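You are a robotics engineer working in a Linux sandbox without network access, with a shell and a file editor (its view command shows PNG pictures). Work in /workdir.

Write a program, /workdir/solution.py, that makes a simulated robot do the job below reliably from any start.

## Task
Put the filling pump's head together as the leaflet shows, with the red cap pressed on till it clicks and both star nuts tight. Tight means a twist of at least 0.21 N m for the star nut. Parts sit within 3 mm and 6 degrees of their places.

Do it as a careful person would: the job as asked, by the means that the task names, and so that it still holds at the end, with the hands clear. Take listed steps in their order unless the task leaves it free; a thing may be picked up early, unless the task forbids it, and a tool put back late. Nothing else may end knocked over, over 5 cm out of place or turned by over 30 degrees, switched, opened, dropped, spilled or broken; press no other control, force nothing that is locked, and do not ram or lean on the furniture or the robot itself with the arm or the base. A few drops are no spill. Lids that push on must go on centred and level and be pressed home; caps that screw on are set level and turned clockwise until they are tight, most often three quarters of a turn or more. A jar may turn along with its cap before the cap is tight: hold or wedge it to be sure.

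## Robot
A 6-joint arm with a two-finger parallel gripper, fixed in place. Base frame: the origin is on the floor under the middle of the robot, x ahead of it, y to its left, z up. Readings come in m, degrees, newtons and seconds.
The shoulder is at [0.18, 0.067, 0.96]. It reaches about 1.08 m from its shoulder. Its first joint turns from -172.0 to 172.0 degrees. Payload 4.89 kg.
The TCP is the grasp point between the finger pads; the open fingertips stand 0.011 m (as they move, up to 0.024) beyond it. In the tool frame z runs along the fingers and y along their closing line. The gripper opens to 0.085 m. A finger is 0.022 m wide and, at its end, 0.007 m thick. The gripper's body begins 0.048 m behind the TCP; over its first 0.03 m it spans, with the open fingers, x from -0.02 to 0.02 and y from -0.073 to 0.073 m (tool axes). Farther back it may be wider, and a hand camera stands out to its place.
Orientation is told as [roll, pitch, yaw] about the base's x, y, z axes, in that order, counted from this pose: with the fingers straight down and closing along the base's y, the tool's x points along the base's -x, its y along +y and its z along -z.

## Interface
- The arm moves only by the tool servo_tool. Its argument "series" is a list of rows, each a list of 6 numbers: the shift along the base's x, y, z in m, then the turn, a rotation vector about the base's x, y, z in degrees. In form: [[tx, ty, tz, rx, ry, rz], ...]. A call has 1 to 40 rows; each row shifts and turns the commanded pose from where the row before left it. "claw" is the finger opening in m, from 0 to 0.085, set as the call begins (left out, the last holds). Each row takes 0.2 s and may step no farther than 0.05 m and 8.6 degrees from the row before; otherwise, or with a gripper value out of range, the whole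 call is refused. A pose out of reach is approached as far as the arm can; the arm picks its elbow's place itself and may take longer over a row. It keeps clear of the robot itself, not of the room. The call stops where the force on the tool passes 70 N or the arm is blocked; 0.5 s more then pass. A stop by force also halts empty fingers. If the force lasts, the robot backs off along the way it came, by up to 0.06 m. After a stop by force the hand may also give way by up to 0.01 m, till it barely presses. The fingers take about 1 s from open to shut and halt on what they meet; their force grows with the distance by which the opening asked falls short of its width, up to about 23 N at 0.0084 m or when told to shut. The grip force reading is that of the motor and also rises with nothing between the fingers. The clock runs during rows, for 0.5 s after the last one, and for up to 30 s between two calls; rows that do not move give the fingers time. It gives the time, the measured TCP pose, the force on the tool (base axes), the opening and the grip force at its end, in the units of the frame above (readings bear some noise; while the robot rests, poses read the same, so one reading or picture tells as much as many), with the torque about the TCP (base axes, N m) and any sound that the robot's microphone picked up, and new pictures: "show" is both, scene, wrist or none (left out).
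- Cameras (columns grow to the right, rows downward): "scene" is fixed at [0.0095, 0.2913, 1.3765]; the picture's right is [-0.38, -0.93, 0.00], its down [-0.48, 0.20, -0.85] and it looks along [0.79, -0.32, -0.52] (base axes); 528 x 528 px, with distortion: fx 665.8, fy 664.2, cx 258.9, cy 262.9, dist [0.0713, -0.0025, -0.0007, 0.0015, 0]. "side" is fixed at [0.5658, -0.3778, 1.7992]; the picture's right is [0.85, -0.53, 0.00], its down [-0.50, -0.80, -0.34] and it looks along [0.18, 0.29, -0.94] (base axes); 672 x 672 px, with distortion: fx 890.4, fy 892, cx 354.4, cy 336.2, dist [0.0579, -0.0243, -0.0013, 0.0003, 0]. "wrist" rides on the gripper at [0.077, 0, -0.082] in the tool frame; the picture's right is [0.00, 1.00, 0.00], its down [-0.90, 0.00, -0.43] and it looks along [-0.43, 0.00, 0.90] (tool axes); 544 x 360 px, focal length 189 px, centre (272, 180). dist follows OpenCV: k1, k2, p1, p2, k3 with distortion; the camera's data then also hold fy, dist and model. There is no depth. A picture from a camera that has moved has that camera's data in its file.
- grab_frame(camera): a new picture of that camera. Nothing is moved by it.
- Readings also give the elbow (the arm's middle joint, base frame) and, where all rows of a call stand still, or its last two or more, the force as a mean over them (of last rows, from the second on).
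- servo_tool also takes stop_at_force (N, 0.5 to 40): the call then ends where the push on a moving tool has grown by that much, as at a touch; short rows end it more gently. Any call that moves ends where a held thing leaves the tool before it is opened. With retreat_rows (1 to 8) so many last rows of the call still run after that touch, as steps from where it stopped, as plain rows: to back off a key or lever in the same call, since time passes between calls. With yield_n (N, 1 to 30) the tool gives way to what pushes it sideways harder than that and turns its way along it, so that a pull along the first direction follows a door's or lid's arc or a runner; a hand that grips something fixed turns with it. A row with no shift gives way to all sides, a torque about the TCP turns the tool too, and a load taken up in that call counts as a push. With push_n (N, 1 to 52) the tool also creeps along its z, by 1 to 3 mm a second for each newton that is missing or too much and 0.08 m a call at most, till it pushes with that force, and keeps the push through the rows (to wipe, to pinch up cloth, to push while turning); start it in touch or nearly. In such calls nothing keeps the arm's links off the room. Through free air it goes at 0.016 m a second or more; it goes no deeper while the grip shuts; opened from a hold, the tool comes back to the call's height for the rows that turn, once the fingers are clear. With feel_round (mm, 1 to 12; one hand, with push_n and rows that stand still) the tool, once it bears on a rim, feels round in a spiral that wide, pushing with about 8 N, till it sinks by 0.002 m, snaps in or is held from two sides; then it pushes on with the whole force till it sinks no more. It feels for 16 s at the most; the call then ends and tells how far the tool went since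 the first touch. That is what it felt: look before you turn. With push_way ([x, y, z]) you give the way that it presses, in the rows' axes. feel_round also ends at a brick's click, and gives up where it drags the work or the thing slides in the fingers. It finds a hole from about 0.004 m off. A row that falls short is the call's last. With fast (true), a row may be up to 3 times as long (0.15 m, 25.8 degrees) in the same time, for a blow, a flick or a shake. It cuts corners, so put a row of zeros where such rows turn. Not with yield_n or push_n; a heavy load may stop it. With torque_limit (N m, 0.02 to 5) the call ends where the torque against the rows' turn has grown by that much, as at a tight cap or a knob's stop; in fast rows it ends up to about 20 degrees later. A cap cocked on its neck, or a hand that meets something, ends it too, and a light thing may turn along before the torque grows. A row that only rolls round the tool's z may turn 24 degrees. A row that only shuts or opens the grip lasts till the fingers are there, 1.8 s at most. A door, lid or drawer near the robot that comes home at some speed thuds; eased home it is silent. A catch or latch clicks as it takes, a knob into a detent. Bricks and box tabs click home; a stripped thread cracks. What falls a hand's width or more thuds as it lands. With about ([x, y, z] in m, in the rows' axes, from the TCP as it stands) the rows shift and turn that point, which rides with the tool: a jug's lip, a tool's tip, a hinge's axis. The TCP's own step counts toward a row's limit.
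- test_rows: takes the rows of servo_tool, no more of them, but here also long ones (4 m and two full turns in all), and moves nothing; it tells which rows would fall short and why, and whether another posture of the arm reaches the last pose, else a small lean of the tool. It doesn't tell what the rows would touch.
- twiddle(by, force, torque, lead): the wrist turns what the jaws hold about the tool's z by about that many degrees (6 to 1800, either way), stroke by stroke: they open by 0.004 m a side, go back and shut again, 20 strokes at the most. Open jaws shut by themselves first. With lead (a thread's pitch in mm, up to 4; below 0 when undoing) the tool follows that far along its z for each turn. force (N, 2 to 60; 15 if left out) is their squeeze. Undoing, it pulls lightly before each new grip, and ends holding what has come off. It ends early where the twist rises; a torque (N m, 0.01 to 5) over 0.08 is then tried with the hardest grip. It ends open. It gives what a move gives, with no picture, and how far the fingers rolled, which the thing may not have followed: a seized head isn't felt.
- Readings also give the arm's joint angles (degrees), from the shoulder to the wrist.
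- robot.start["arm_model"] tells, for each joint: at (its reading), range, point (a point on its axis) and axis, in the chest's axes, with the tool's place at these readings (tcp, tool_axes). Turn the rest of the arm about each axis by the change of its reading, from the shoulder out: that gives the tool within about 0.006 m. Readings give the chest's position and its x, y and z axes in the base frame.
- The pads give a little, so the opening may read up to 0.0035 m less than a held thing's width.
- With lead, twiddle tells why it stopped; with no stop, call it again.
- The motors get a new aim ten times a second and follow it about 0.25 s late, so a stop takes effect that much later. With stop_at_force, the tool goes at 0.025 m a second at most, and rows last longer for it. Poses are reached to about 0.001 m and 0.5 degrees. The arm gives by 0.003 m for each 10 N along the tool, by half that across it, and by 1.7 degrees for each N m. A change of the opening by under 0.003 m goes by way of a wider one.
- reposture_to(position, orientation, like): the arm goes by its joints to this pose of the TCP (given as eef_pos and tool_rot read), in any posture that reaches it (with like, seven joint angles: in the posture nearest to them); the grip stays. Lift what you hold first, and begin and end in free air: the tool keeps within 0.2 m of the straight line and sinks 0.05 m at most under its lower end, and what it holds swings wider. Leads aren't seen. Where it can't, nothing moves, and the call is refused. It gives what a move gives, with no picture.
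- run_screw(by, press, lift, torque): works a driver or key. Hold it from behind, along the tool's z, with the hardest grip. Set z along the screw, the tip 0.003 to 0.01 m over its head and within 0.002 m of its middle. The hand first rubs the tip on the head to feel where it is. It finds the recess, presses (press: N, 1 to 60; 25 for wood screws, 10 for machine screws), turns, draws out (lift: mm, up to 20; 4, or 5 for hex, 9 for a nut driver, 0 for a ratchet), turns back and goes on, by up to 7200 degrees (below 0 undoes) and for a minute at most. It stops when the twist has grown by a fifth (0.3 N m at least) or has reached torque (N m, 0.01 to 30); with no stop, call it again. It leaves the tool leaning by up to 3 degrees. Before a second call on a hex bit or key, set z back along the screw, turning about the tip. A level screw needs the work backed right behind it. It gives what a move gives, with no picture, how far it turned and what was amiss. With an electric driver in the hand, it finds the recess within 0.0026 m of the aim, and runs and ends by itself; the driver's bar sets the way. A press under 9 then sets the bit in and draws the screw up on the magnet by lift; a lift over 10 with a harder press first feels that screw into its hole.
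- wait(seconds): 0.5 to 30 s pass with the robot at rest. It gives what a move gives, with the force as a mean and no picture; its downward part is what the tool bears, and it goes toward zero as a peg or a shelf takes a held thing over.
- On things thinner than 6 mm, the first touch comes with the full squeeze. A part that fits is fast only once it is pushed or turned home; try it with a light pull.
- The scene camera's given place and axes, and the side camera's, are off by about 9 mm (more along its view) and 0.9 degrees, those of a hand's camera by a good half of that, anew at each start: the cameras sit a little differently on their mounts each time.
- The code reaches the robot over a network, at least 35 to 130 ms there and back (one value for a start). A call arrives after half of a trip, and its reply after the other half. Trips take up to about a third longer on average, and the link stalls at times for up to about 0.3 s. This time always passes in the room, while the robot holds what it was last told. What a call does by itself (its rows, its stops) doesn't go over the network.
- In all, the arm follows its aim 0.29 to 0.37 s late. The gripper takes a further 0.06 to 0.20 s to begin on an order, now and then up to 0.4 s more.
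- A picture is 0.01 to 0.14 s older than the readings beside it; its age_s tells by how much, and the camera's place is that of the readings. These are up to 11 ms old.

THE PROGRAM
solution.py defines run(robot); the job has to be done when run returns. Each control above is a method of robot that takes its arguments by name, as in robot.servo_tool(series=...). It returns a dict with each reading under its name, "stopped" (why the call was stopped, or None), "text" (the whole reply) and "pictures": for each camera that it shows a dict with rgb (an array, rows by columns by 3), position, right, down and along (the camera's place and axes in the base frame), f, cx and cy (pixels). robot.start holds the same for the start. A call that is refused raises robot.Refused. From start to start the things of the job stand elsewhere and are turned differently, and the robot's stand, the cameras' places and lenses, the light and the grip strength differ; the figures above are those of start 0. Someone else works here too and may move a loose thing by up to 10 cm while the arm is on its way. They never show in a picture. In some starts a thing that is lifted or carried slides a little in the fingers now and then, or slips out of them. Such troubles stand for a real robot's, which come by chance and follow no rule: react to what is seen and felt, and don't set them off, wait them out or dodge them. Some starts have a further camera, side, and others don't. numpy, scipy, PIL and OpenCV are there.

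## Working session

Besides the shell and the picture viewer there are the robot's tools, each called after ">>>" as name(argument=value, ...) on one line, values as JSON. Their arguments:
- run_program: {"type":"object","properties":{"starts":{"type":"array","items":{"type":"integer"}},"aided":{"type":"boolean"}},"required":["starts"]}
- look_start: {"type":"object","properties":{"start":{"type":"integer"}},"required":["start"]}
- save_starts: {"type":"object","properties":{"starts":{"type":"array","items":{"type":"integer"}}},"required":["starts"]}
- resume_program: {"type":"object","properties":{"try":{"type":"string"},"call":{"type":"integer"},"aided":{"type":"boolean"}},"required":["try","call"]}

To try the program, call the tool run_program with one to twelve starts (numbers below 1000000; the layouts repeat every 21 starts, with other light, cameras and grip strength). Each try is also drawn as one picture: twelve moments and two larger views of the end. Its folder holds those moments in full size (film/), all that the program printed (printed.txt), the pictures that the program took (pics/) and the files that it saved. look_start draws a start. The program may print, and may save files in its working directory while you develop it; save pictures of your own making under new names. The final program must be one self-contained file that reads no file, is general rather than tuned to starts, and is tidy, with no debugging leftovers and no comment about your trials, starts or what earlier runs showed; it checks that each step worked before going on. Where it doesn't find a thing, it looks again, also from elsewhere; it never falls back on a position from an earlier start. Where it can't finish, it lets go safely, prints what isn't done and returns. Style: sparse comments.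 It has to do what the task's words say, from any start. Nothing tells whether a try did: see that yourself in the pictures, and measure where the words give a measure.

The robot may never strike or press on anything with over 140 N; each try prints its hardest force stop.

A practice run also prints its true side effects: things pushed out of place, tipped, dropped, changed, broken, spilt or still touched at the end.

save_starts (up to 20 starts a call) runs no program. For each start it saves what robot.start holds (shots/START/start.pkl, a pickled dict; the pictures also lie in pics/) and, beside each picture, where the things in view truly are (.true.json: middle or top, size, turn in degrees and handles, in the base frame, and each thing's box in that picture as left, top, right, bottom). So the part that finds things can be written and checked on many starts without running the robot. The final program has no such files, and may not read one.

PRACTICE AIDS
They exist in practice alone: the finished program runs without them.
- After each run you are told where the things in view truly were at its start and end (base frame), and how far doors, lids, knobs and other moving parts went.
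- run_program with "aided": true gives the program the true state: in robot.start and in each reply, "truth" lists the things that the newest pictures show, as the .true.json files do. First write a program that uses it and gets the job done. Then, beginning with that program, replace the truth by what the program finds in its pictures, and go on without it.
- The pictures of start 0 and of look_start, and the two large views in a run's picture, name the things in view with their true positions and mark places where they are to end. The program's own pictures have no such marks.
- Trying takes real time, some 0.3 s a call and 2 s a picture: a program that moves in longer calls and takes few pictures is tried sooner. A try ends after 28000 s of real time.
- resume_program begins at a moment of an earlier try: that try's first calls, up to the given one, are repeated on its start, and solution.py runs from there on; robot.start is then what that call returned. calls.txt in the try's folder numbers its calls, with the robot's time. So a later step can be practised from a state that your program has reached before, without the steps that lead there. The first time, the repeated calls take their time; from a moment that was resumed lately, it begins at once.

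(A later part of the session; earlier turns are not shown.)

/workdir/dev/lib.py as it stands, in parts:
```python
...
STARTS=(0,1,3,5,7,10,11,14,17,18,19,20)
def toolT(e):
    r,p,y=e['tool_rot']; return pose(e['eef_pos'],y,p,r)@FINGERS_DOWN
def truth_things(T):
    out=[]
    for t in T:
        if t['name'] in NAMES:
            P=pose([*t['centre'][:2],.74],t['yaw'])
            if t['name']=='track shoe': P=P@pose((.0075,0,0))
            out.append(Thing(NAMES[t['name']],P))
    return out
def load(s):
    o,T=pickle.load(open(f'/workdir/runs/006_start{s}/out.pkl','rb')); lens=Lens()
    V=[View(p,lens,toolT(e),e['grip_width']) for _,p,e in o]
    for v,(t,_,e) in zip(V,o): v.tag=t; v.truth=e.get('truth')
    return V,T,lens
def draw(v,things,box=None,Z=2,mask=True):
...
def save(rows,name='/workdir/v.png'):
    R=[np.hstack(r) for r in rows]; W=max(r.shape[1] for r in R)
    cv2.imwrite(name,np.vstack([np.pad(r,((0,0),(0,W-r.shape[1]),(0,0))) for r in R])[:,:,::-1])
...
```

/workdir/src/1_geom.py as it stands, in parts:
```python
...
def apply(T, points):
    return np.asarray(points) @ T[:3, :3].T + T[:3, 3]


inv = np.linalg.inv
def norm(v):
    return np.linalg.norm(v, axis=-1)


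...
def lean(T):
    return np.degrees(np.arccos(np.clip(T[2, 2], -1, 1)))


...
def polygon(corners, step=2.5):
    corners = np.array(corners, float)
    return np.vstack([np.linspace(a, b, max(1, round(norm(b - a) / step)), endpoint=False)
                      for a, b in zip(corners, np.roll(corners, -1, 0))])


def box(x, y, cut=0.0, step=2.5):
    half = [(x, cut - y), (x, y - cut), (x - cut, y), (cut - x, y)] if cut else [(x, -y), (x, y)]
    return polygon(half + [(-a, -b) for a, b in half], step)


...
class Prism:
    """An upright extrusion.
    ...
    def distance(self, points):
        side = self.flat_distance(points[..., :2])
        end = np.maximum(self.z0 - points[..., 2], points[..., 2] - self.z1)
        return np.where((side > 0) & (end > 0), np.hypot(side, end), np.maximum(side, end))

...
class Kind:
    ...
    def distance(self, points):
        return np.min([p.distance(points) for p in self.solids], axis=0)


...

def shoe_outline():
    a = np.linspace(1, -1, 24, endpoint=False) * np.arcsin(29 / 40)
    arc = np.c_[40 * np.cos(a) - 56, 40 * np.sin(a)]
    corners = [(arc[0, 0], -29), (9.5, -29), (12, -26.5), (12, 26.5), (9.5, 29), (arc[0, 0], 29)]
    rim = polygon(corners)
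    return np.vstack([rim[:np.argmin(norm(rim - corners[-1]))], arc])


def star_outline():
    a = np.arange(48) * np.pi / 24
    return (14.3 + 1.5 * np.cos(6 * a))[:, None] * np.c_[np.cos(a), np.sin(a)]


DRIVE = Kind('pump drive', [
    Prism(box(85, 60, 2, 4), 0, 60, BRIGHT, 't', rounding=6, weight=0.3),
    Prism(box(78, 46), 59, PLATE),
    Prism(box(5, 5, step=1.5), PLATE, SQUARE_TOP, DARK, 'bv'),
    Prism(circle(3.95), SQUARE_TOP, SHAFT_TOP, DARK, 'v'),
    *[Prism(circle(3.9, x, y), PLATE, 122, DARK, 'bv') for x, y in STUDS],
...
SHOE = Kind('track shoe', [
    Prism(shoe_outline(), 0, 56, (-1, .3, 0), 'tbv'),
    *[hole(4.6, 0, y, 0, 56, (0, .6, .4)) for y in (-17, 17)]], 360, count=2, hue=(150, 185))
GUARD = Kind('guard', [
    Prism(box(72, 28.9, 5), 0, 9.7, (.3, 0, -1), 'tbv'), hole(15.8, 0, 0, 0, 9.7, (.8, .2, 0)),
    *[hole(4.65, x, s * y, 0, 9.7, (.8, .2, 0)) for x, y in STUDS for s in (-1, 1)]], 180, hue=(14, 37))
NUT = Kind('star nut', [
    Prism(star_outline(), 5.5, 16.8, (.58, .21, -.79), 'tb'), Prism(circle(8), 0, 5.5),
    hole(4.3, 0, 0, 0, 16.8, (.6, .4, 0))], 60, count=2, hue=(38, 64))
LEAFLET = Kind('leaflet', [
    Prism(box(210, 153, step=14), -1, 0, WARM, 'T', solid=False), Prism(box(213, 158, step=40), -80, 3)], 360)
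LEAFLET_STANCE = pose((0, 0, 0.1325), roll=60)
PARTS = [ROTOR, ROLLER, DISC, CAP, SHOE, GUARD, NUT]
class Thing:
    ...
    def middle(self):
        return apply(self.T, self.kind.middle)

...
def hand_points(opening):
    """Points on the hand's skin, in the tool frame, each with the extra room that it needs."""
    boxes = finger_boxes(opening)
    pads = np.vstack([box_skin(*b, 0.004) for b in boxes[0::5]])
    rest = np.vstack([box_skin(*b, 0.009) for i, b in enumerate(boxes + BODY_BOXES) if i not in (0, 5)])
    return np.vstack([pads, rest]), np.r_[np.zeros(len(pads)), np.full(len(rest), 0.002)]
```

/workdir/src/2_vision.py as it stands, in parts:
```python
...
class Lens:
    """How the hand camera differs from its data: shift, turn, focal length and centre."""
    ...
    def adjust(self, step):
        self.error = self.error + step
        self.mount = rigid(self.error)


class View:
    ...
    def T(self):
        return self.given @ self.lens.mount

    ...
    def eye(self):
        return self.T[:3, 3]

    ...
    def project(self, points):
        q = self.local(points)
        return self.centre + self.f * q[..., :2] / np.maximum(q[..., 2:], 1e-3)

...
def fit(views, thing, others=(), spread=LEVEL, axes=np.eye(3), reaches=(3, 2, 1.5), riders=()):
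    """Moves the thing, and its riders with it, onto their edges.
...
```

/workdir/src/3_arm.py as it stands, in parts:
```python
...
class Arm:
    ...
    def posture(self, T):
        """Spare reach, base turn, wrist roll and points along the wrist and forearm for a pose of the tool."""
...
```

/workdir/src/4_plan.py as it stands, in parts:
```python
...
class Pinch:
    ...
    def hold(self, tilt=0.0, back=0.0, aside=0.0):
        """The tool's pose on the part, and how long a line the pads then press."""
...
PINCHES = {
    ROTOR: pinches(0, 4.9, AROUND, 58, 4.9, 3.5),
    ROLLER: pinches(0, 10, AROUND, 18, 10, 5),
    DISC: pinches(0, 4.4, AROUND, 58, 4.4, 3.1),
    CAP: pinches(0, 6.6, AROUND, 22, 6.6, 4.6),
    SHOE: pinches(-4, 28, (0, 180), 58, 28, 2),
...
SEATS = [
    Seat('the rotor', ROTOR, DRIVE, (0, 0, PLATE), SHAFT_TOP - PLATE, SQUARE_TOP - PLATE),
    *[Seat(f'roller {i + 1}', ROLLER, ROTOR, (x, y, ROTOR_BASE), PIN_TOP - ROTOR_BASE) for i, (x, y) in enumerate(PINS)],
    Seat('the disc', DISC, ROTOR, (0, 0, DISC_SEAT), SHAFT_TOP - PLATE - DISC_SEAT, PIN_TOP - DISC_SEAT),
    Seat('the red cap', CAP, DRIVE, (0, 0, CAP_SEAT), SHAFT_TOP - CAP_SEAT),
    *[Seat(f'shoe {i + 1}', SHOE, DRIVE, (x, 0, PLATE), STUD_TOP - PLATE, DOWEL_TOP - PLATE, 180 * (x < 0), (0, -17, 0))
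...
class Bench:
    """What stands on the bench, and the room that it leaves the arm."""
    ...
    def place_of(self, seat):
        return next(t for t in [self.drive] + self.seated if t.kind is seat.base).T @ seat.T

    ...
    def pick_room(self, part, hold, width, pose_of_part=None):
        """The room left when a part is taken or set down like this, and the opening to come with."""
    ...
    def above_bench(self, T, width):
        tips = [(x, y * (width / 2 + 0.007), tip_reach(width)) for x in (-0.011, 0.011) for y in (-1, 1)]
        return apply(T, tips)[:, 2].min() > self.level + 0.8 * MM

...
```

```bash
cd /workdir && wc -l src/*; cut -c1-200 runs/008_start9/log.txt | head -150
```

```text
  306 src/1_geom.py
  378 src/2_vision.py
  127 src/3_arm.py
  242 src/4_plan.py
  435 src/5_job.py
 1488 total
[4|1] place [ 0.4  -0.73  0.75] guard 0.7950665818660265
[8|3] drive [ 0.45 -0.49  0.81] 0.8008120793496009
[12|5] leaflet [ 0.7  -0.58  0.85] -93.08736637729956 0.0
[12|5]   found guard [ 0.3  -0.51  0.74] 0.58 err [ 2.5 -1.8 -0.4] -0 tilt 0
[12|5]   found track shoe [ 0.5  -0.75  0.77] 0.61 err [ 2.6  1.4 -0.2] 1 tilt 0
[12|5]   found rotor [ 0.57 -0.3   0.76] 0.65 err [ 0.3 -1.  -0.2] 0 tilt 0
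[12|5]   found rotor disc [ 0.42 -0.29  0.74] 0.73 err [ 0.2 -2.   0.2] 1 tilt 0
[12|5]   found star nut [ 0.36 -0.66  0.75] 0.68 err [3.4 0.5 0.2] -1 tilt 0
[12|5]   found star nut [ 0.42 -0.61  0.75] 0.62 err [ 1.6 -0.   0.2] 0 tilt 0
[12|5]   found roller [ 0.51 -0.34  0.75] 0.68 err [ 0.  -1.7 -0.2] -0 tilt 0
[12|5]   found roller [ 0.35 -0.33  0.75] 0.65 err [ 0.2 -2.5 -0.2] 0 tilt 0
[12|5]   found roller [ 0.3  -0.41  0.75] 0.64 err [ 0.8 -2.8 -0.2] 0 tilt 0
[12|5]   found roller [ 0.34 -0.71  0.75] 0.63 err [ 3.8  1.7 -0.2] 0 tilt 0
[12|5]   found red cap [ 0.42 -0.74  0.75] 0.89 err [ 3.4  1.2 -0.6] -0 tilt 0
[24|11] level 0.7405642468719645 [   2.4    -4.22   -4.6    -3.48   -7.45    6.94  325.08 -185.38 -109.28] drive 0.8825565282060336 err [0.2 0.3 0.6] -0 tilt 0
[24|11]   found guard [ 0.3  -0.51  0.75] 0.81 err [0.2 1.  0.4] -0 tilt 0
[24|11]   found rotor [ 0.57 -0.3   0.76] 0.78 err [0.9 0.5 0.6] -0 tilt 0
[24|11]   found rotor disc [ 0.42 -0.29  0.74] 0.91 err [0.5 1.2 1. ] 0 tilt 0
[24|11]   found star nut [ 0.36 -0.66  0.75] 0.89 err [0.3 1.4 1. ] -0 tilt 0
[24|11]   found star nut [ 0.42 -0.61  0.75] 0.85 err [0.1 1.  1. ] -1 tilt 0
[24|11]   found roller [ 0.33 -0.71  0.75] 0.89 err [0.8 2.  0.6] -0 tilt 0
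[24|11]   found roller [ 0.35 -0.33  0.75] 0.88 err [0.3 0.9 0.6] -0 tilt 0
[24|11]   found roller [ 0.3  -0.41  0.75] 0.87 err [0.2 0.7 0.6] 0 tilt 0
[24|11]   found roller [ 0.51 -0.34  0.75] 0.85 err [0.3 0.5 0.6] 0 tilt 0
[24|11]   found red cap [ 0.41 -0.74  0.75] 0.95 err [0.8 1.1 0.2] 0 tilt 0
[42|20]   found track shoe [ 0.28 -0.79  0.77] 0.71 err [-1.4  1.3  0.6] -0 tilt 0
[42|20] == the rotor t 125.8
[42|20]   plan direct lean 0 roll -8 room 19.6
[44|21]   confirm rotor [ 0.03 -0.22 -0.  ] 0.79 err [0.9 0.3 0.6] 0 tilt 0
[47|21]   grasp [-0.05 -0.08  0.33] w 58.1 [-0.4 -0.5  2.7]
[49|22]   hold [0.32 0.7  0.09] [ 0.05  0.02 -0.29] 0.86 true [ 0.2 -0.2  0.8] tilt 0
[49|22]   head 0.92 0.94 shift 0.16 err [0.3 0.2 0.6] -0 tilt 0
[52|22]   lower -0.2 off [0.38 0.17] [-2.5  0.6  1.4] True None
[57|24]   head 0.72 0.76 shift 0.61 err [0.5 0.5 0.6] -1 tilt 0
[57|24]   inspect [-0.35 -0.18 -0.  ] -0.3 0.75 err [0.8 0.6 0.6] -1 tilt 0 rotor -0.3
[57|24] == roller 1 t 160.7
[57|24]   plan direct lean 0 roll -2 room 20.8
[59|25]   confirm roller [ 0.29  0.11 -0.  ] 0.83 err [0.6 0.6 0.6] -0 tilt 0
[65|25]   grasp [-0.2   0.09 -0.79] w 17.8 [ 0.  -1.5  1.9]
[67|26]   hold [0.78 0.95 0.02] [ 0.   -0.02  0.  ] 0.65 true [0.2 0.4 1.3] tilt 0
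[67|26]   head 0.69 0.76 shift 0.65 err [0.3 0.5 0.6] -0 tilt 0
[70|26]   lower 0.4 off [-0.32  0.96] [-3.4 -1.7  0.7] True None
[73|27]   head 0.69 0.76 shift 0.50 err [0.2 0.5 0.6] -0 tilt 0
[73|27]   inspect [-0.04  0.75  0.  ] -0.2 0.81 err [0.5 1.3 0.4] -0 tilt 0 rotor 0.2
[73|27] == roller 2 t 188.6
[73|27]   plan direct lean 0 roll 1 room 17.6
[75|28]   confirm roller [ 0.09  0.13 -0.  ] 0.83 err [0.3 0.8 0.6] 0 tilt 0
[81|28]   grasp [-0.58 -0.37  0.32] w 16.8 [-0.2 -0.4 -0.3]
[83|29]   hold [0.47 0.53 0.02] [-0.   -0.05  0.  ] 0.69 true [-0.8  0.4  0.8] tilt 0
[83|29]   head 0.83 0.88 shift 0.33 err [0.2 0.2 0.6] -0 tilt 0
[88|29]   lower 26.7 off [ 0.68 -0.13] [0.2 0.3 0. ] True None
[90|29]   lower 26.6 off [0.98 0.02] [-0.2  0.1  0.7] True None
[93|29]   lower 0.5 off [-0.22  1.22] [ 0.3 -0.8  0.6] True None
[96|30]   head 0.75 0.75 shift 0.29 err [0.2 0.4 0.6] -0 tilt 0
[96|30]   inspect [-0.19  0.82 -0.  ] -0.0 0.82 err [0.7 1.4 0.4] -0 tilt 0 rotor 0.2
[96|30]   found track shoe [ 0.51 -0.74  0.77] 0.75 err [ 8.9 10.9  0.6] -90 tilt 0
[96|30] == roller 3 t 226.5
[96|30]   plan direct lean 0 roll 4 room 20.8
[98|31]   confirm roller [0.22 0.36 0.  ] 0.82 err [0.5 1.3 0.6] -0 tilt 0
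[102|31]   grasp [-0.36 -0.37 -0.68] w 18.2 [ 0.6 -0.6  1.2]
[104|32]   hold [-1.05  0.47 -0.  ] [ 0.   -0.02 -0.  ] 0.74 true [-0.4 -0.2  0.9] tilt 1
[104|32]   head 0.8 0.83 shift 0.42 err [0.3 0.4 0.6] -0 tilt 0
[109|32]   lower 0.3 off [-1.21  0.38] [ 0.9 -0.1  0.8] True None
[112|33]   head 0.68 0.72 shift 0.35 err [0.2 0.1 0.6] -0 tilt 0
[112|33]   inspect [-0.78  0.71 -0.  ] 0.0 0.83 err [0.7 0.4 0.4] 0 tilt 0 rotor -0.3
[112|33] == roller 4 t 255.7
[112|33]   plan direct lean 0 roll -1 room 12.9
[114|34]   confirm roller [ 0.06 -0.47 -0.  ] 0.82 err [0.8 1.6 0.6] -0 tilt 0
[114|34]   gone track shoe [ 0.51 -0.74  0.77]
[114|34]   found track shoe [ 0.5  -0.75  0.77] 0.67 err [1.1 0.8 0.6] 1 tilt 0
[117|34]   grasp [-0.34  0.34  0.72] w 18.1 [0.5 0.1 0. ]
[119|35]   hold [ 0.42  0.49 -0.  ] [-0.   -0.05 -0.  ] 0.67 true [-1.1  0.1  1.1] tilt 0
[119|35]   head 0.72 0.73 shift 0.23 err [0.1 0.1 0.6] -0 tilt 0
[122|35]   lower 0.1 off [ 1.04 -0.31] [-0.7  0.1  0.6] True None
[125|36]   head 0.65 0.68 shift 0.65 err [0.1 0.3 0.6] -0 tilt 0
[125|36]   inspect [ 1.53 -0.86  0.  ] 0.0 0.76 err [0.9 0.4 0.3] -0 tilt 0 rotor 0.9
[125|36] == the disc t 281.0
[125|36]   plan direct lean 0 roll 39 room 19.5
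[127|37]   confirm rotor disc [ 0.05 -0.05 -0.  ] 0.92 err [0.5 1.1 1. ] 0 tilt 0
[130|37]   grasp [ 0.65  0.21 -0.97] w 57.5 [ 0.4  0.6 -0.1]
[132|38]   hold [-1.46  0.77 -0.03] [ 0.02  0.18 -0.08] 0.8 true [-1.   0.3  0.6] tilt 0
[132|38]   SLID [-1.2   0.78 -0.34] [ 0.05  0.66 -0.08] 0.81
[132|38]   head 0.7 0.77 shift 0.44 err [ 0.2 -0.   0.6] -0 tilt 0
[137|38]   lower 0.6 off [-0.62 -0.08] [0.9 0.5 0.6] True None
[140|39]   head 0.75 0.76 shift 0.52 err [0.  0.5 0.5] -0 tilt 0
[140|39]   inspect [-0.75  0.06 -0.  ] 0.6 0.85 err [0.5 0.6 0.7] 0 tilt 0 rotor 0.9
[140|39] == the red cap t 309.5
[140|39]   plan direct lean 0 roll 2 room 13.2
[142|40]   confirm red cap [ 0.16 -0.47  0.  ] 0.94 err [0.9 0.7 0.2] -0 tilt 0
[145|40]   grasp [ 0.15 -0.35 -0.76] w 22.1 [ 0.  -0.7 -0.2]
[147|41]   hold [0.12 0.51 0.02] [-0.  0.  0.] 0.83 true [-1.   0.1 -0.1] tilt 0
[147|41]   head 0.76 0.8 shift 0.32 err [-0.1  0.3  0.5] -0 tilt 0
[150|41]   lower 1.6 off [-0.06  0.46] [0.5 0.1 0.7] True None
[153|42]   head 0.81 0.82 shift 0.15 err [0.1 0.4 0.5] -0 tilt 0
[153|42]   inspect [-0.42  0.42  0.  ] -0.1 0.86 err [ 0.5 -0.1 -1.5] 0 tilt 0 rotor 0.9
[153|42] == shoe 1 t 333.7
[153|42]   plan direct lean 0 roll 103 room 30.0
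[155|43]   confirm track shoe [ 0.32 -0.67 -0.  ] 0.55 err [1.4 0.2 0.6] -0 tilt 0
[159|43]   grasp [ 0.34 -0.11 -0.78] w 58.2 [-0.1  0.6  0.3]
[161|44]   hold [-1.3   0.62  0.37] [ 0.05 -0.18 -0.4 ] 0.48 true [-1.6  0.   0.5] tilt 0
[161|44]   SLID [-2.65  0.91  2.76] [ 0.01  1.99 -0.15] 0.73
[161|44]   head 0.81 0.84 shift 0.31 err [0.1 0.6 0.5] -0 tilt 0
[166|44]   lower 77.2 off [-0.45  0.21] [-0.4 -0.2  0.9] True None
[168|44]   lower 57.5 off [ 2.77 -0.38] [ 0.1 -0.4  0.4] True None
[171|44]   lower 57.4 off [ 2.37 -0.98] [0.3 0.  0.3] True None
[174|44]   lower 57.4 off [ 1.54 -0.66] [-1.   3.1  0.2] True None
[177|44]   lower 57.0 off [ 3.08 -0.95] [0.4 1.  0.1] True None
[179|44]   lower 57.1 off [ 0.82 -0.38] [-0.4  0.9  0.8] True None
[184|44]   lower 12.2 off [ 4.03 -0.89] [ 1.3  0.5 -1.3] True None
[189|44]   lower 11.8 off [ 0.52 -0.08] [2.8 1.4 0.5] True None
[194|44]   lower 12.1 off [ 4.8  -0.93] [2.5 1.9 1.1] True None
[195|44] SETBACK shoe 1 jams on its way down
[197|44]   set down [-0.28  0.6  -3.23] stopped in row 16: the force on the tool changed by as much as was asked; the commanded pose now lies on the row's line, as far along as the tool got
[199|44] == shoe 1 t 411.4
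[199|44]   plan direct lean 0 roll -41 room 30.0
[201|45]   confirm track shoe [-2.88  0.31 -0.  ] 0.58 err [-0.7  1.3  0.6] -0 tilt 0
[204|45]   grasp [-0.41 -0.31 -0.67] w 58.3 [-0.5 -0.6  0.1]
[206|46]   hold [-0.75  0.25  0.17] [ 0.02 -0.29  0.22] 0.55 true [-1.5 -0.1  0.1] tilt 0
[206|46]   head 0.79 0.84 shift 0.36 err [0.1 1.2 0.5] -0 tilt 0
[211|46]   lower -0.2 off [ 0.56 -1.08] [0.7 0.4 0. ] True None
[214|47]   head 0.63 0.65 shift 0.38 err [0.3 1.1 0.5] -0 tilt 0
[214|47]   inspect [ 0.32 -0.54 -0.  ] 0.4 0.52 err [-0.7  0.6  0.5] -0 tilt 0 rotor 0.9
[214|47] == shoe 2 t 437.8
[214|47]   plan direct lean 0 roll 112 room 30.0
[216|48]   confirm track shoe [ 0.65 -0.08 -0.  ] 0.81 err [-0.8  1.2  0.6] 1 tilt 0
[220|48]   grasp [-0.15  0.4   0.32] w 58.1 [-0.2 -0.6 -0.3]
[222|49]   hold [-1.28  0.73  0.21] [ 0.01 -0.15  0.27] 0.82 true [0.8 0.4 0.7] tilt 0
[222|49]   SLID [-1.44  0.73  0.5 ] [0.01 0.03 0.31] 0.82
[222|49]   head 0.8 0.81 shift 0.75 err [0.4 1.4 0.5] -0 tilt 0
[227|49]   lower 59.7 off [1.72 0.55] [-0.2  0.2  0.4] True None
[230|49]   lower 59.4 off [1.34 0.66] [ 0.4 -0.3 -0.6] True None
[233|49]   lower 59.6 off [2.1  0.64] [-0.8 -1.3 -0.1] True None
[235|49]   lower 59.6 off [0.58 0.36] [-0.4 -0.1  1.2] True None
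[237|49]   lower 59.4 off [2.9  0.64] [-0.3 -0.7  0.1] True None
[239|49]   lower 59.5 off [0.12 0.24] [-0.3 -1.4  0.9] True None
[243|49]   lower 14.4 off [3.07 0.33] [ 0.1  0.9 -2.2] True None
[245|49]   lower 14.3 off [-0.97  0.23] [0.2 0.  0.7] True None
[246|49] SETBACK shoe 2 jams on its way down
[248|49]   set down [ 0.95 -1.83 -1.31] stopped in row 14: the force on the tool changed by as much as was asked; the commanded pose now lies on the row's line, as far along as the tool got
[250|49] == shoe 2 t 506.1
[250|49]   plan direct lean 0 roll -47 room 30.0
[252|50]   confirm track shoe [-0.88  0.62 -0.  ] 0.76 err [ 1.7 -0.1  0.6] 0 tilt 0
[255|50]   grasp [-0.38  0.52  0.22] w 57.9 [ 0.1 -0.7  0.6]
[257|51]   hold [-0.64  0.58  0.38] [-0.02 -0.35 -0.15] 0.8 true [ 1.9 -0.4  0.3] tilt 0
[257|51]   head 0.79 0.83 shift 0.73 err [-0.   1.4  0.5] -0 tilt 0
[259|51]   lower 59.9 off [-0.35 -0.91] [-0.9  0.4  0.7] True None
[263|51]   lower 59.2 off [-0.87 -0.72] [ 0.1 -0.2 -1.1] True None
[265|51]   lower 59.3 off [ 0.14 -0.02] [ 2.4 -2.1  0.6] True None
[267|51]   lower 59.3 off [-1.49 -0.3 ] [-0.1 -1.1  0.7] True None
[272|51]   lower 59.3 off [ 0.79 -0.21] [ 1.1 -0.8  1.3] True None
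```

```bash
cd /workdir/dev && cat >> lib.py <<'E'
KINDS={k.name:k for k in PARTS+[DRIVE,LEAFLET]}
def loadrun(r):
    D=pickle.load(open(glob.glob(f'/workdir/runs/{r}/out.pkl')[0],'rb')); lens=Lens(); lens.adjust(D['lens'])
    V=[View(p,lens,toolT(e),e['grip_width']) for p,e,_ in D['pics']]
    for v,(p,e,t) in zip(V,D['pics']): v.truth=t; v.t=e['t']; v.age=p.get('age_s')
    return V,[Thing(KINDS[n],T) for n,T in D['things']],D
def fakebench(r):
    V,th,D=loadrun(r); s=int(r.split('start')[1])
    class R: start=pickle.load(open(f'/workdir/shots/{s%21}/start.pkl','rb'))
    a=Arm(R); b=Bench(a); b.level=D['level']; b.area=D['area']
    for t in th:
        if t.kind is DRIVE: b.drive=t
        elif t.kind is LEAFLET: b.leaflet=t
        elif t.T[2,3]>b.level+.05: b.seated.append(t)
        else: b.loose.append(t)
    return V,a,b
E
cat > a5.py <<'E'
from lib import *
V,a,b=fakebench('008_start9')
C=np.array([(inv(v.tool)@v.given)[:3,3] for v in V])*1000; print(np.median(C,0),C.std(0),abs(C-np.median(C,0)).max(0), [v.age for v in V[:8]])
g=[t for t in b.loose if t.kind is GUARD][0]; seat=SEATS[9]
for p in PINCHES[GUARD]:
    h=p.hold()[0]; T=b.place_of(seat)@h; P,e=hand_points(.063); P=apply(T,P)
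    print([(t.kind.name,round(1000*(t.distance(P)-e).min(),1)) for t in [b.drive]+b.seated],a.posture(T)[:3],b.above_bench(g.T@h,p.width),b.pick_room(g,h,p.width))
ims=[]
for i,rot in ((44,0),(46,0),(49,0),(51,0)):
    v=V[i]; t=min((t for t in truth_things(v.truth) if t.kind is SHOE),key=lambda t:norm(t.middle[:2]-v.tool[:2,3])); t.T[2,3]=v.tool[2,3]-.0192-.026
    fit([v],t,spread=[.003,.003,.001,.003,.01,.05],reaches=(6,4,3,2,1.5)); print(t.score)
    ims.append(draw(v,[t],(192,150,160,160),5))
save([ims[:2],ims[2:]])
E
python a5.py
```

```text
[ 76.68   0.62 -81.75] [0.47 0.39 0.2 ] [1.04 1.44 0.46] [0.03, 0.051, 0.029, 0.039, 0.048, 0.026, 0.024, 0.039]
[('pump drive', np.float64(29.5)), ('rotor', np.float64(22.0)), ('roller', np.float64(37.1)), ('roller', np.float64(28.8)), ('roller', np.float64(37.8)), ('roller', np.float64(28.9)), ('rotor disc', np.float64(20.2)), ('red cap', np.float64(21.0)), ('track shoe', np.float64(17.5)), ('track shoe', np.float64(17.1))] (np.float64(0.28033529887169784), np.float64(-64.06838609364549), np.float64(119.77802318346475)) True (-1.0, 0.058)
[('pump drive', np.float64(29.5)), ('rotor', np.float64(22.0)), ('roller', np.float64(37.1)), ('roller', np.float64(28.8)), ('roller', np.float64(37.8)), ('roller', np.float64(28.9)), ('rotor disc', np.float64(20.2)), ('red cap', np.float64(21.0)), ('track shoe', np.float64(17.5)), ('track shoe', np.float64(17.1))] (np.float64(0.28033529887169784), np.float64(-64.06838609364549), np.float64(-60.22197681653526)) True (np.float64(-0.006000000026077032), 0.064)
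0.6995744440058034
0.7057259819364939
0.8215273958438571
0.8292494860336561
```

View /workdir/v.png

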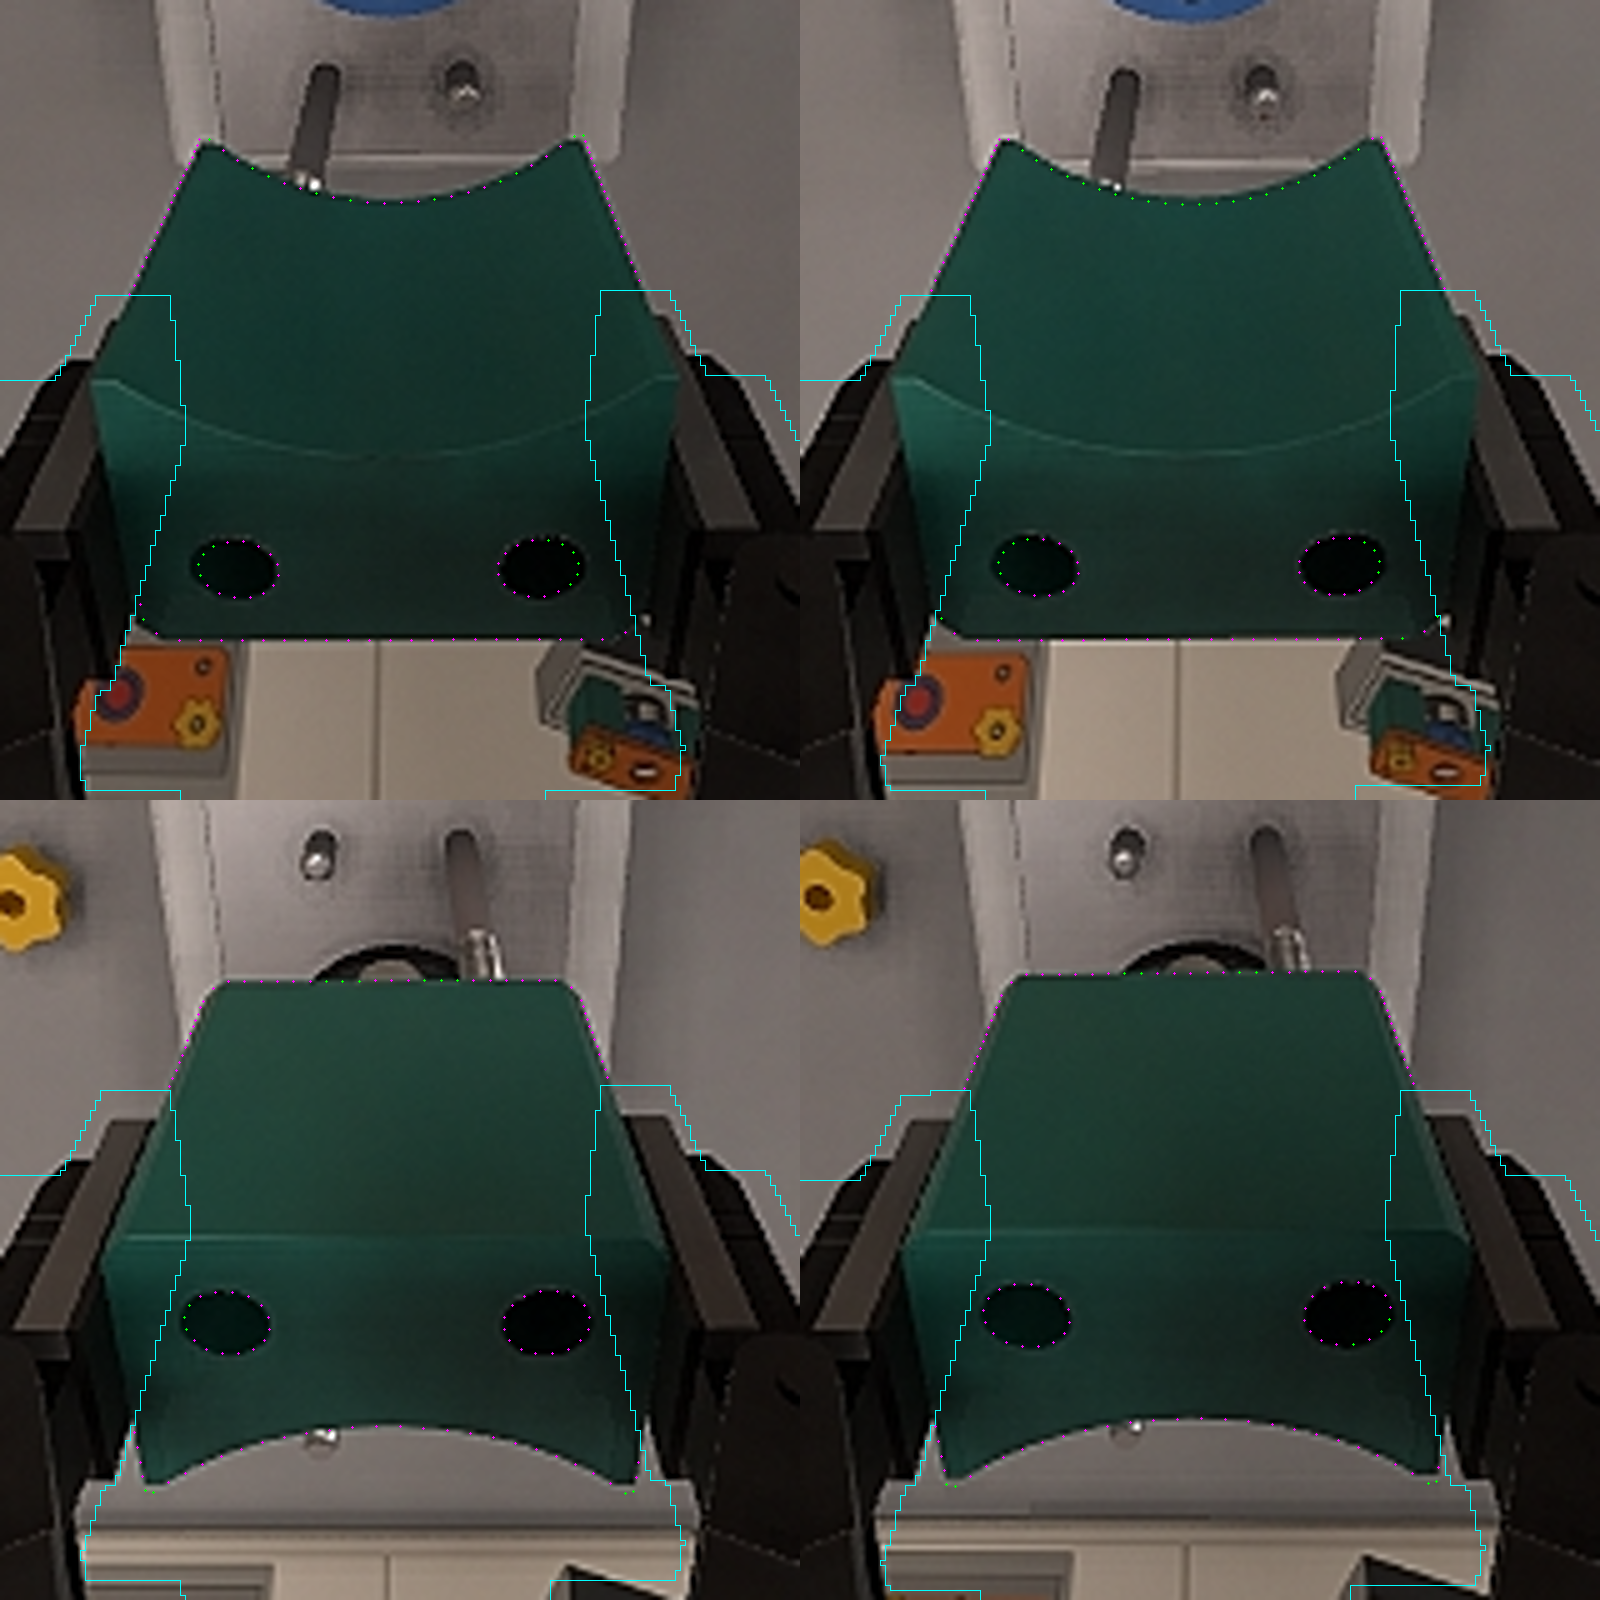

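```bash
cd /workdir/dev && cat > a6.py <<'E'
from lib import *
def an(V,n):
    d=np.array([v.given[:3,3]-apply(v.tool,[.077,0,-.082]) for v in V])*1000
    A=np.vstack([np.c_[np.eye(3),v.tool[:3,:3]] for v in V]); x=np.linalg.lstsq(A,d.ravel(),rcond=None)[0]
    R=np.array([Rotation.from_matrix(v.tool[:3,:3].T@v.given[:3,:3]@V[0].given[:3,:3].T@V[0].tool[:3,:3]).as_rotvec(degrees=True) for v in V])
    print(n,'base',d.mean(0),d.std(0),'fit',x,(d-(A@x).reshape(-1,3)).std(0),'rot',R.std(0))
V,a,b=fakebench('008_start9'); an(V,9)
for s in STARTS: an(load(s)[0],s)
st=pickle.load(open('../shots/9/start.pkl','rb')); print(st['arm_model']['tcp'],st['eef_pos'],st['chest position'],st['pictures']['wrist']['position'])
E
python a6.py
```

```text
9 base [ 0.72  0.38 -0.24] [0.14 0.18 0.2 ] fit [ 0.67  0.43  0.35 -0.12 -0.01  0.58] [0.12 0.16 0.19] rot [0.07 0.05 0.03]
0 base [ 0.37  0.87 -0.25] [0.14 0.18 0.13] fit [ 0.34  0.88  0.04 -0.07  0.    0.29] [0.13 0.18 0.13] rot [0.03 0.07 0.03]
1 base [-0.44 -0.7  -0.33] [0.18 0.18 0.2 ] fit [-0.45 -0.69  0.15 -0.04  0.01  0.49] [0.17 0.17 0.2 ] rot [0.07 0.07 0.03]
3 base [-0.67 -0.16 -0.36] [0.17 0.19 0.19] fit [-0.66 -0.14  0.16 -0.06 -0.02  0.52] [0.14 0.19 0.19] rot [0.04 0.04 0.04]
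5 base [ 0.79  0.56 -0.18] [0.17 0.22 0.19] fit [ 0.7   0.6   0.72 -0.15  0.12  0.9 ] [0.13 0.14 0.19] rot [0.05 0.07 0.02]
7 base [ 0.39 -0.83 -0.23] [0.22 0.2  0.2 ] fit [ 0.4  -0.79  0.08 -0.08 -0.04  0.31] [0.23 0.18 0.2 ] rot [0.09 0.1  0.03]
10 base [ 0.53  0.68 -0.29] [0.18 0.17 0.14] fit [ 0.47  0.66  0.24 -0.09  0.08  0.53] [0.17 0.13 0.14] rot [0.06 0.09 0.03]
11 base [ 0.56  0.48 -0.32] [0.14 0.18 0.16] fit [ 0.57  0.56 -0.09 -0.14 -0.06  0.22] [0.12 0.15 0.17] rot [0.06 0.05 0.03]
14 base [-0.62 -0.6  -0.25] [0.18 0.2  0.19] fit [-0.65 -0.57  0.31 -0.1  -0.03  0.56] [0.14 0.19 0.19] rot [0.08 0.12 0.04]
17 base [-0.73 -0.54 -0.27] [0.19 0.18 0.14] fit [-0.78 -0.49 -0.08 -0.14  0.    0.19] [0.14 0.19 0.16] rot [0.04 0.04 0.04]
18 base [ 0.43  0.73 -0.34] [0.25 0.13 0.14] fit [ 0.38  0.69  0.29 -0.14  0.    0.63] [0.23 0.12 0.14] rot [0.05 0.04 0.03]
19 base [ 0.18  0.92 -0.17] [0.18 0.14 0.19] fit [ 0.14  0.93  0.48 -0.08  0.05  0.66] [0.13 0.15 0.18] rot [0.05 0.06 0.05]
20 base [-0.11 -0.83 -0.28] [0.17 0.17 0.16] fit [-0.12 -0.81  0.32 -0.07  0.01  0.61] [0.16 0.16 0.15] rot [0.04 0.03 0.03]
[0.5213, -0.2599, 0.1446] [0.5214, -0.2598, 1.1045] [0.0, 0.0, 0.9599] [ 0.45 -0.26  1.19]
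```

```bash
cd /workdir && python - <<'E'
p='src/1_geom.py'; s=open(p).read()
a=s.index("def shoe_outline"); b=s.index("def star_outline")
s=s[:a]+'''def shoe_outline():
    a = np.linspace(1, -1, 24, endpoint=False) * np.arccos(30 / 40)
    arc = np.c_[40 * np.cos(a) - 56, 40 * np.sin(a)]
    rim = polygon([arc[0] * (1, -1), (-26, -29), (9.5, -29), (12, -26.5), (12, 26.5), (9.5, 29), (-26, 29), arc[0]])
    return np.vstack([rim[:np.argmin(norm(rim - arc[0]))], arc])


'''+s[b:]
s=s.replace("Prism(box(213, 158, step=40), -80, 3)]","Prism(box(213, 158, step=40), -80, -0.6)]")
open(p,'w').write(s)
E
cd dev; sed -i 's/P@pose((.0075,0,0))/P@pose((.007,0,0))/' lib.py; cat > a7.py <<'E'
from lib import *
V,a,b=fakebench('008_start9')
ims=[]
for i in (44,51):
    v=V[i]; t=min((t for t in truth_things(v.truth) if t.kind is SHOE),key=lambda t:norm(t.middle[:2]-v.tool[:2,3])); t.T[2,3]=v.tool[2,3]-.0192-.026
    fit([v],t,spread=[.003,.003,.003,.003,.03,.05],reaches=(6,4,3,2,1.5)); print(t.score,(inv(v.tool)@t.T)[:3,3]*1000,lean(t.T))
    ims.append(draw(v,[t],(192,150,160,160),4,False))
O=pickle.load(open('../runs/007_start5/out.pkl','rb')); lens=Lens(); lens.adjust([o for o in O if o[0]=='lens'][0][1])
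for tag in ('closed star nut','pre star nut'):
    o=[o for o in O if o[0]==tag][0]; v=View(o[1],lens,toolT(o[2]),o[2]['grip_width'])
    t=min((t for t in truth_things(o[2]['truth']) if t.kind is NUT),key=lambda t:norm(t.middle[:2]-v.tool[:2,3])); t.T[2,3]=.7394
    fit([v],t,reaches=(4,3,2,1.5)); print(t.score); c=v.project(t.middle).astype(int); w=64 if 'closed' in tag else 64
    ims.append(draw(v,[t],(c[0]-w//2,c[1]-w//2,w,w),640//w,False))
save([ims[:2],ims[2:]])
E
python a7.py; cat c2.py
```

```text
0.8801494049225161 [-5.16  0.99 46.68] 0.08976570354548363
0.8626410403203646 [ 3.81  0.66 45.82] 0.10367869376379062
0.8489482726486893
0.9128430619632939
from lib import *
import scipy.sparse as sp
from scipy.sparse.linalg import spsolve
res=pickle.load(open('cal.pkl','rb')); K={k.name:k for k in [DRIVE]+PARTS}
idx={}; I=lambda key:idx.setdefault(key,len(idx))
rows=[];cols=[];vals=[];R=[];W=[];n=0;keys=[]
for s in STARTS:
    V,T,lens=load(s); lens.adjust(res[s][0]); th=[Thing(K[a],b) for a,b in res[s][1]]
    for v in V: v.mask_fingers()
    V=[v for v in V if v.tag!='high']
    for ti,t in enumerate(th):
        vs=[v for v in V if norm(v.eye-t.middle)<.3 and Sight(v,t,th).share>.5]
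        if not vs: continue
        fit(vs,t,th)
        if t.score<.5: continue
        for v in vs:
            x=Sight(v,t,th).measure(2); r=x.residuals(); J,C=x.jacobians(); w=x.weight*x.strength
            if x.support()/x.weight.sum()<.35: continue
            P=x.points; best=np.full(len(P),1e9); pi=np.zeros(len(P),int); nn=np.zeros((len(P),3))
            for j,p in enumerate(t.kind.prisms):
                if not p.edges: continue
                d=norm(P[:,None,:2]-p.mid); m=d.argmin(1); dd=d.min(1)+np.maximum(0,np.maximum(p.z0-P[:,2],P[:,2]-p.z1))*10
                u=dd<best; best[u]=dd[u]; pi[u]=j; nn[u,:2]=p.normal[m[u]]
            nw=nn@t.T[:3,:3].T; jr=(J[:,:3]*nw).sum(1)
            for i in range(len(P)):
                p=t.kind.prisms[pi[i]]; g=(t.kind.name,round(p.radius*1000,1),round(p.z0*1000),round(p.z1*1000))
                e=[(I((s,'c',a)),C[i,a]) for a in range(9)]+[(I((s,ti,a)),J[i,a]) for a in(0,1,5)]+[(I(('g',g,'r')),jr[i])]
                typ='v'
                if abs(P[i,2]-p.z1)<=p.rounding+1e-6: e.append((I(('g',g,'z1')),J[i,2])); typ='t'
                elif abs(P[i,2]-p.z0)<=p.rounding+1e-6: e.append((I(('g',g,'z0')),J[i,2])); typ='b'
                if p.centre.any() and not p.solid or t.kind in(ROTOR,DRIVE) and norm(p.centre)>.001: e.append((I(('g',g,'c')),J[i,:3]@t.T[:3,:2]@unit(p.centre)))
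                for a,b in e: rows.append(n);cols.append(a);vals.append(b)
                n+=1; keys.append((g,typ))
            R.append(r);W.append(w)
J=sp.csr_matrix((vals,(rows,cols))); R=np.concatenate(R); W=np.concatenate(W)
lam=np.array([(1/.002**2 if k[2]!='z0' or k[1][2]>0 else 1/.002**2) if k[0]=='g' else Lens.SPREAD[k[2]]**-2 if k[1]=='c' else 100 for k in idx])
for k,i in idx.items():
    if k[0]=='g' and k[1][0]=='roller' and k[2]=='z1' and k[1][1]>8: lam[i]=1e14
dx=np.zeros(len(idx))
for _ in range(6):
    r=R+J@dx; w=W/(1+(r/.4)**2)/.36; dx=-spsolve((J.T@sp.diags(w)@J+sp.diags(lam)).tocsc(),J.T@(w*R))
r=R+J@dx; G={}
for k,i in idx.items():
    if k[0]=='g': G.setdefault(k[1],{})[k[2]]=round(dx[i]*1000,2)
st={}
for kk,a,w in zip(keys,r,W): st.setdefault(kk,[]).append((a,w))
for g,v in G.items(): print(g,{a:float(b) for a,b in v.items()},{t:(len(st[g,t]),round(float(np.median(abs(np.array(st[g,t])[:,0]))),2),round(float(np.mean(np.array(st[g,t])[:,1])),2)) for t in 'tbv' if (g,t) in st})
print('lens',np.mean([[res[s][0][a]+dx[idx[s,'c',a]] for a in (6,7,8)] for s in STARTS],0),'tz',np.array([dx[idx[s,'c',2]]*1000 for s in STARTS]))
```

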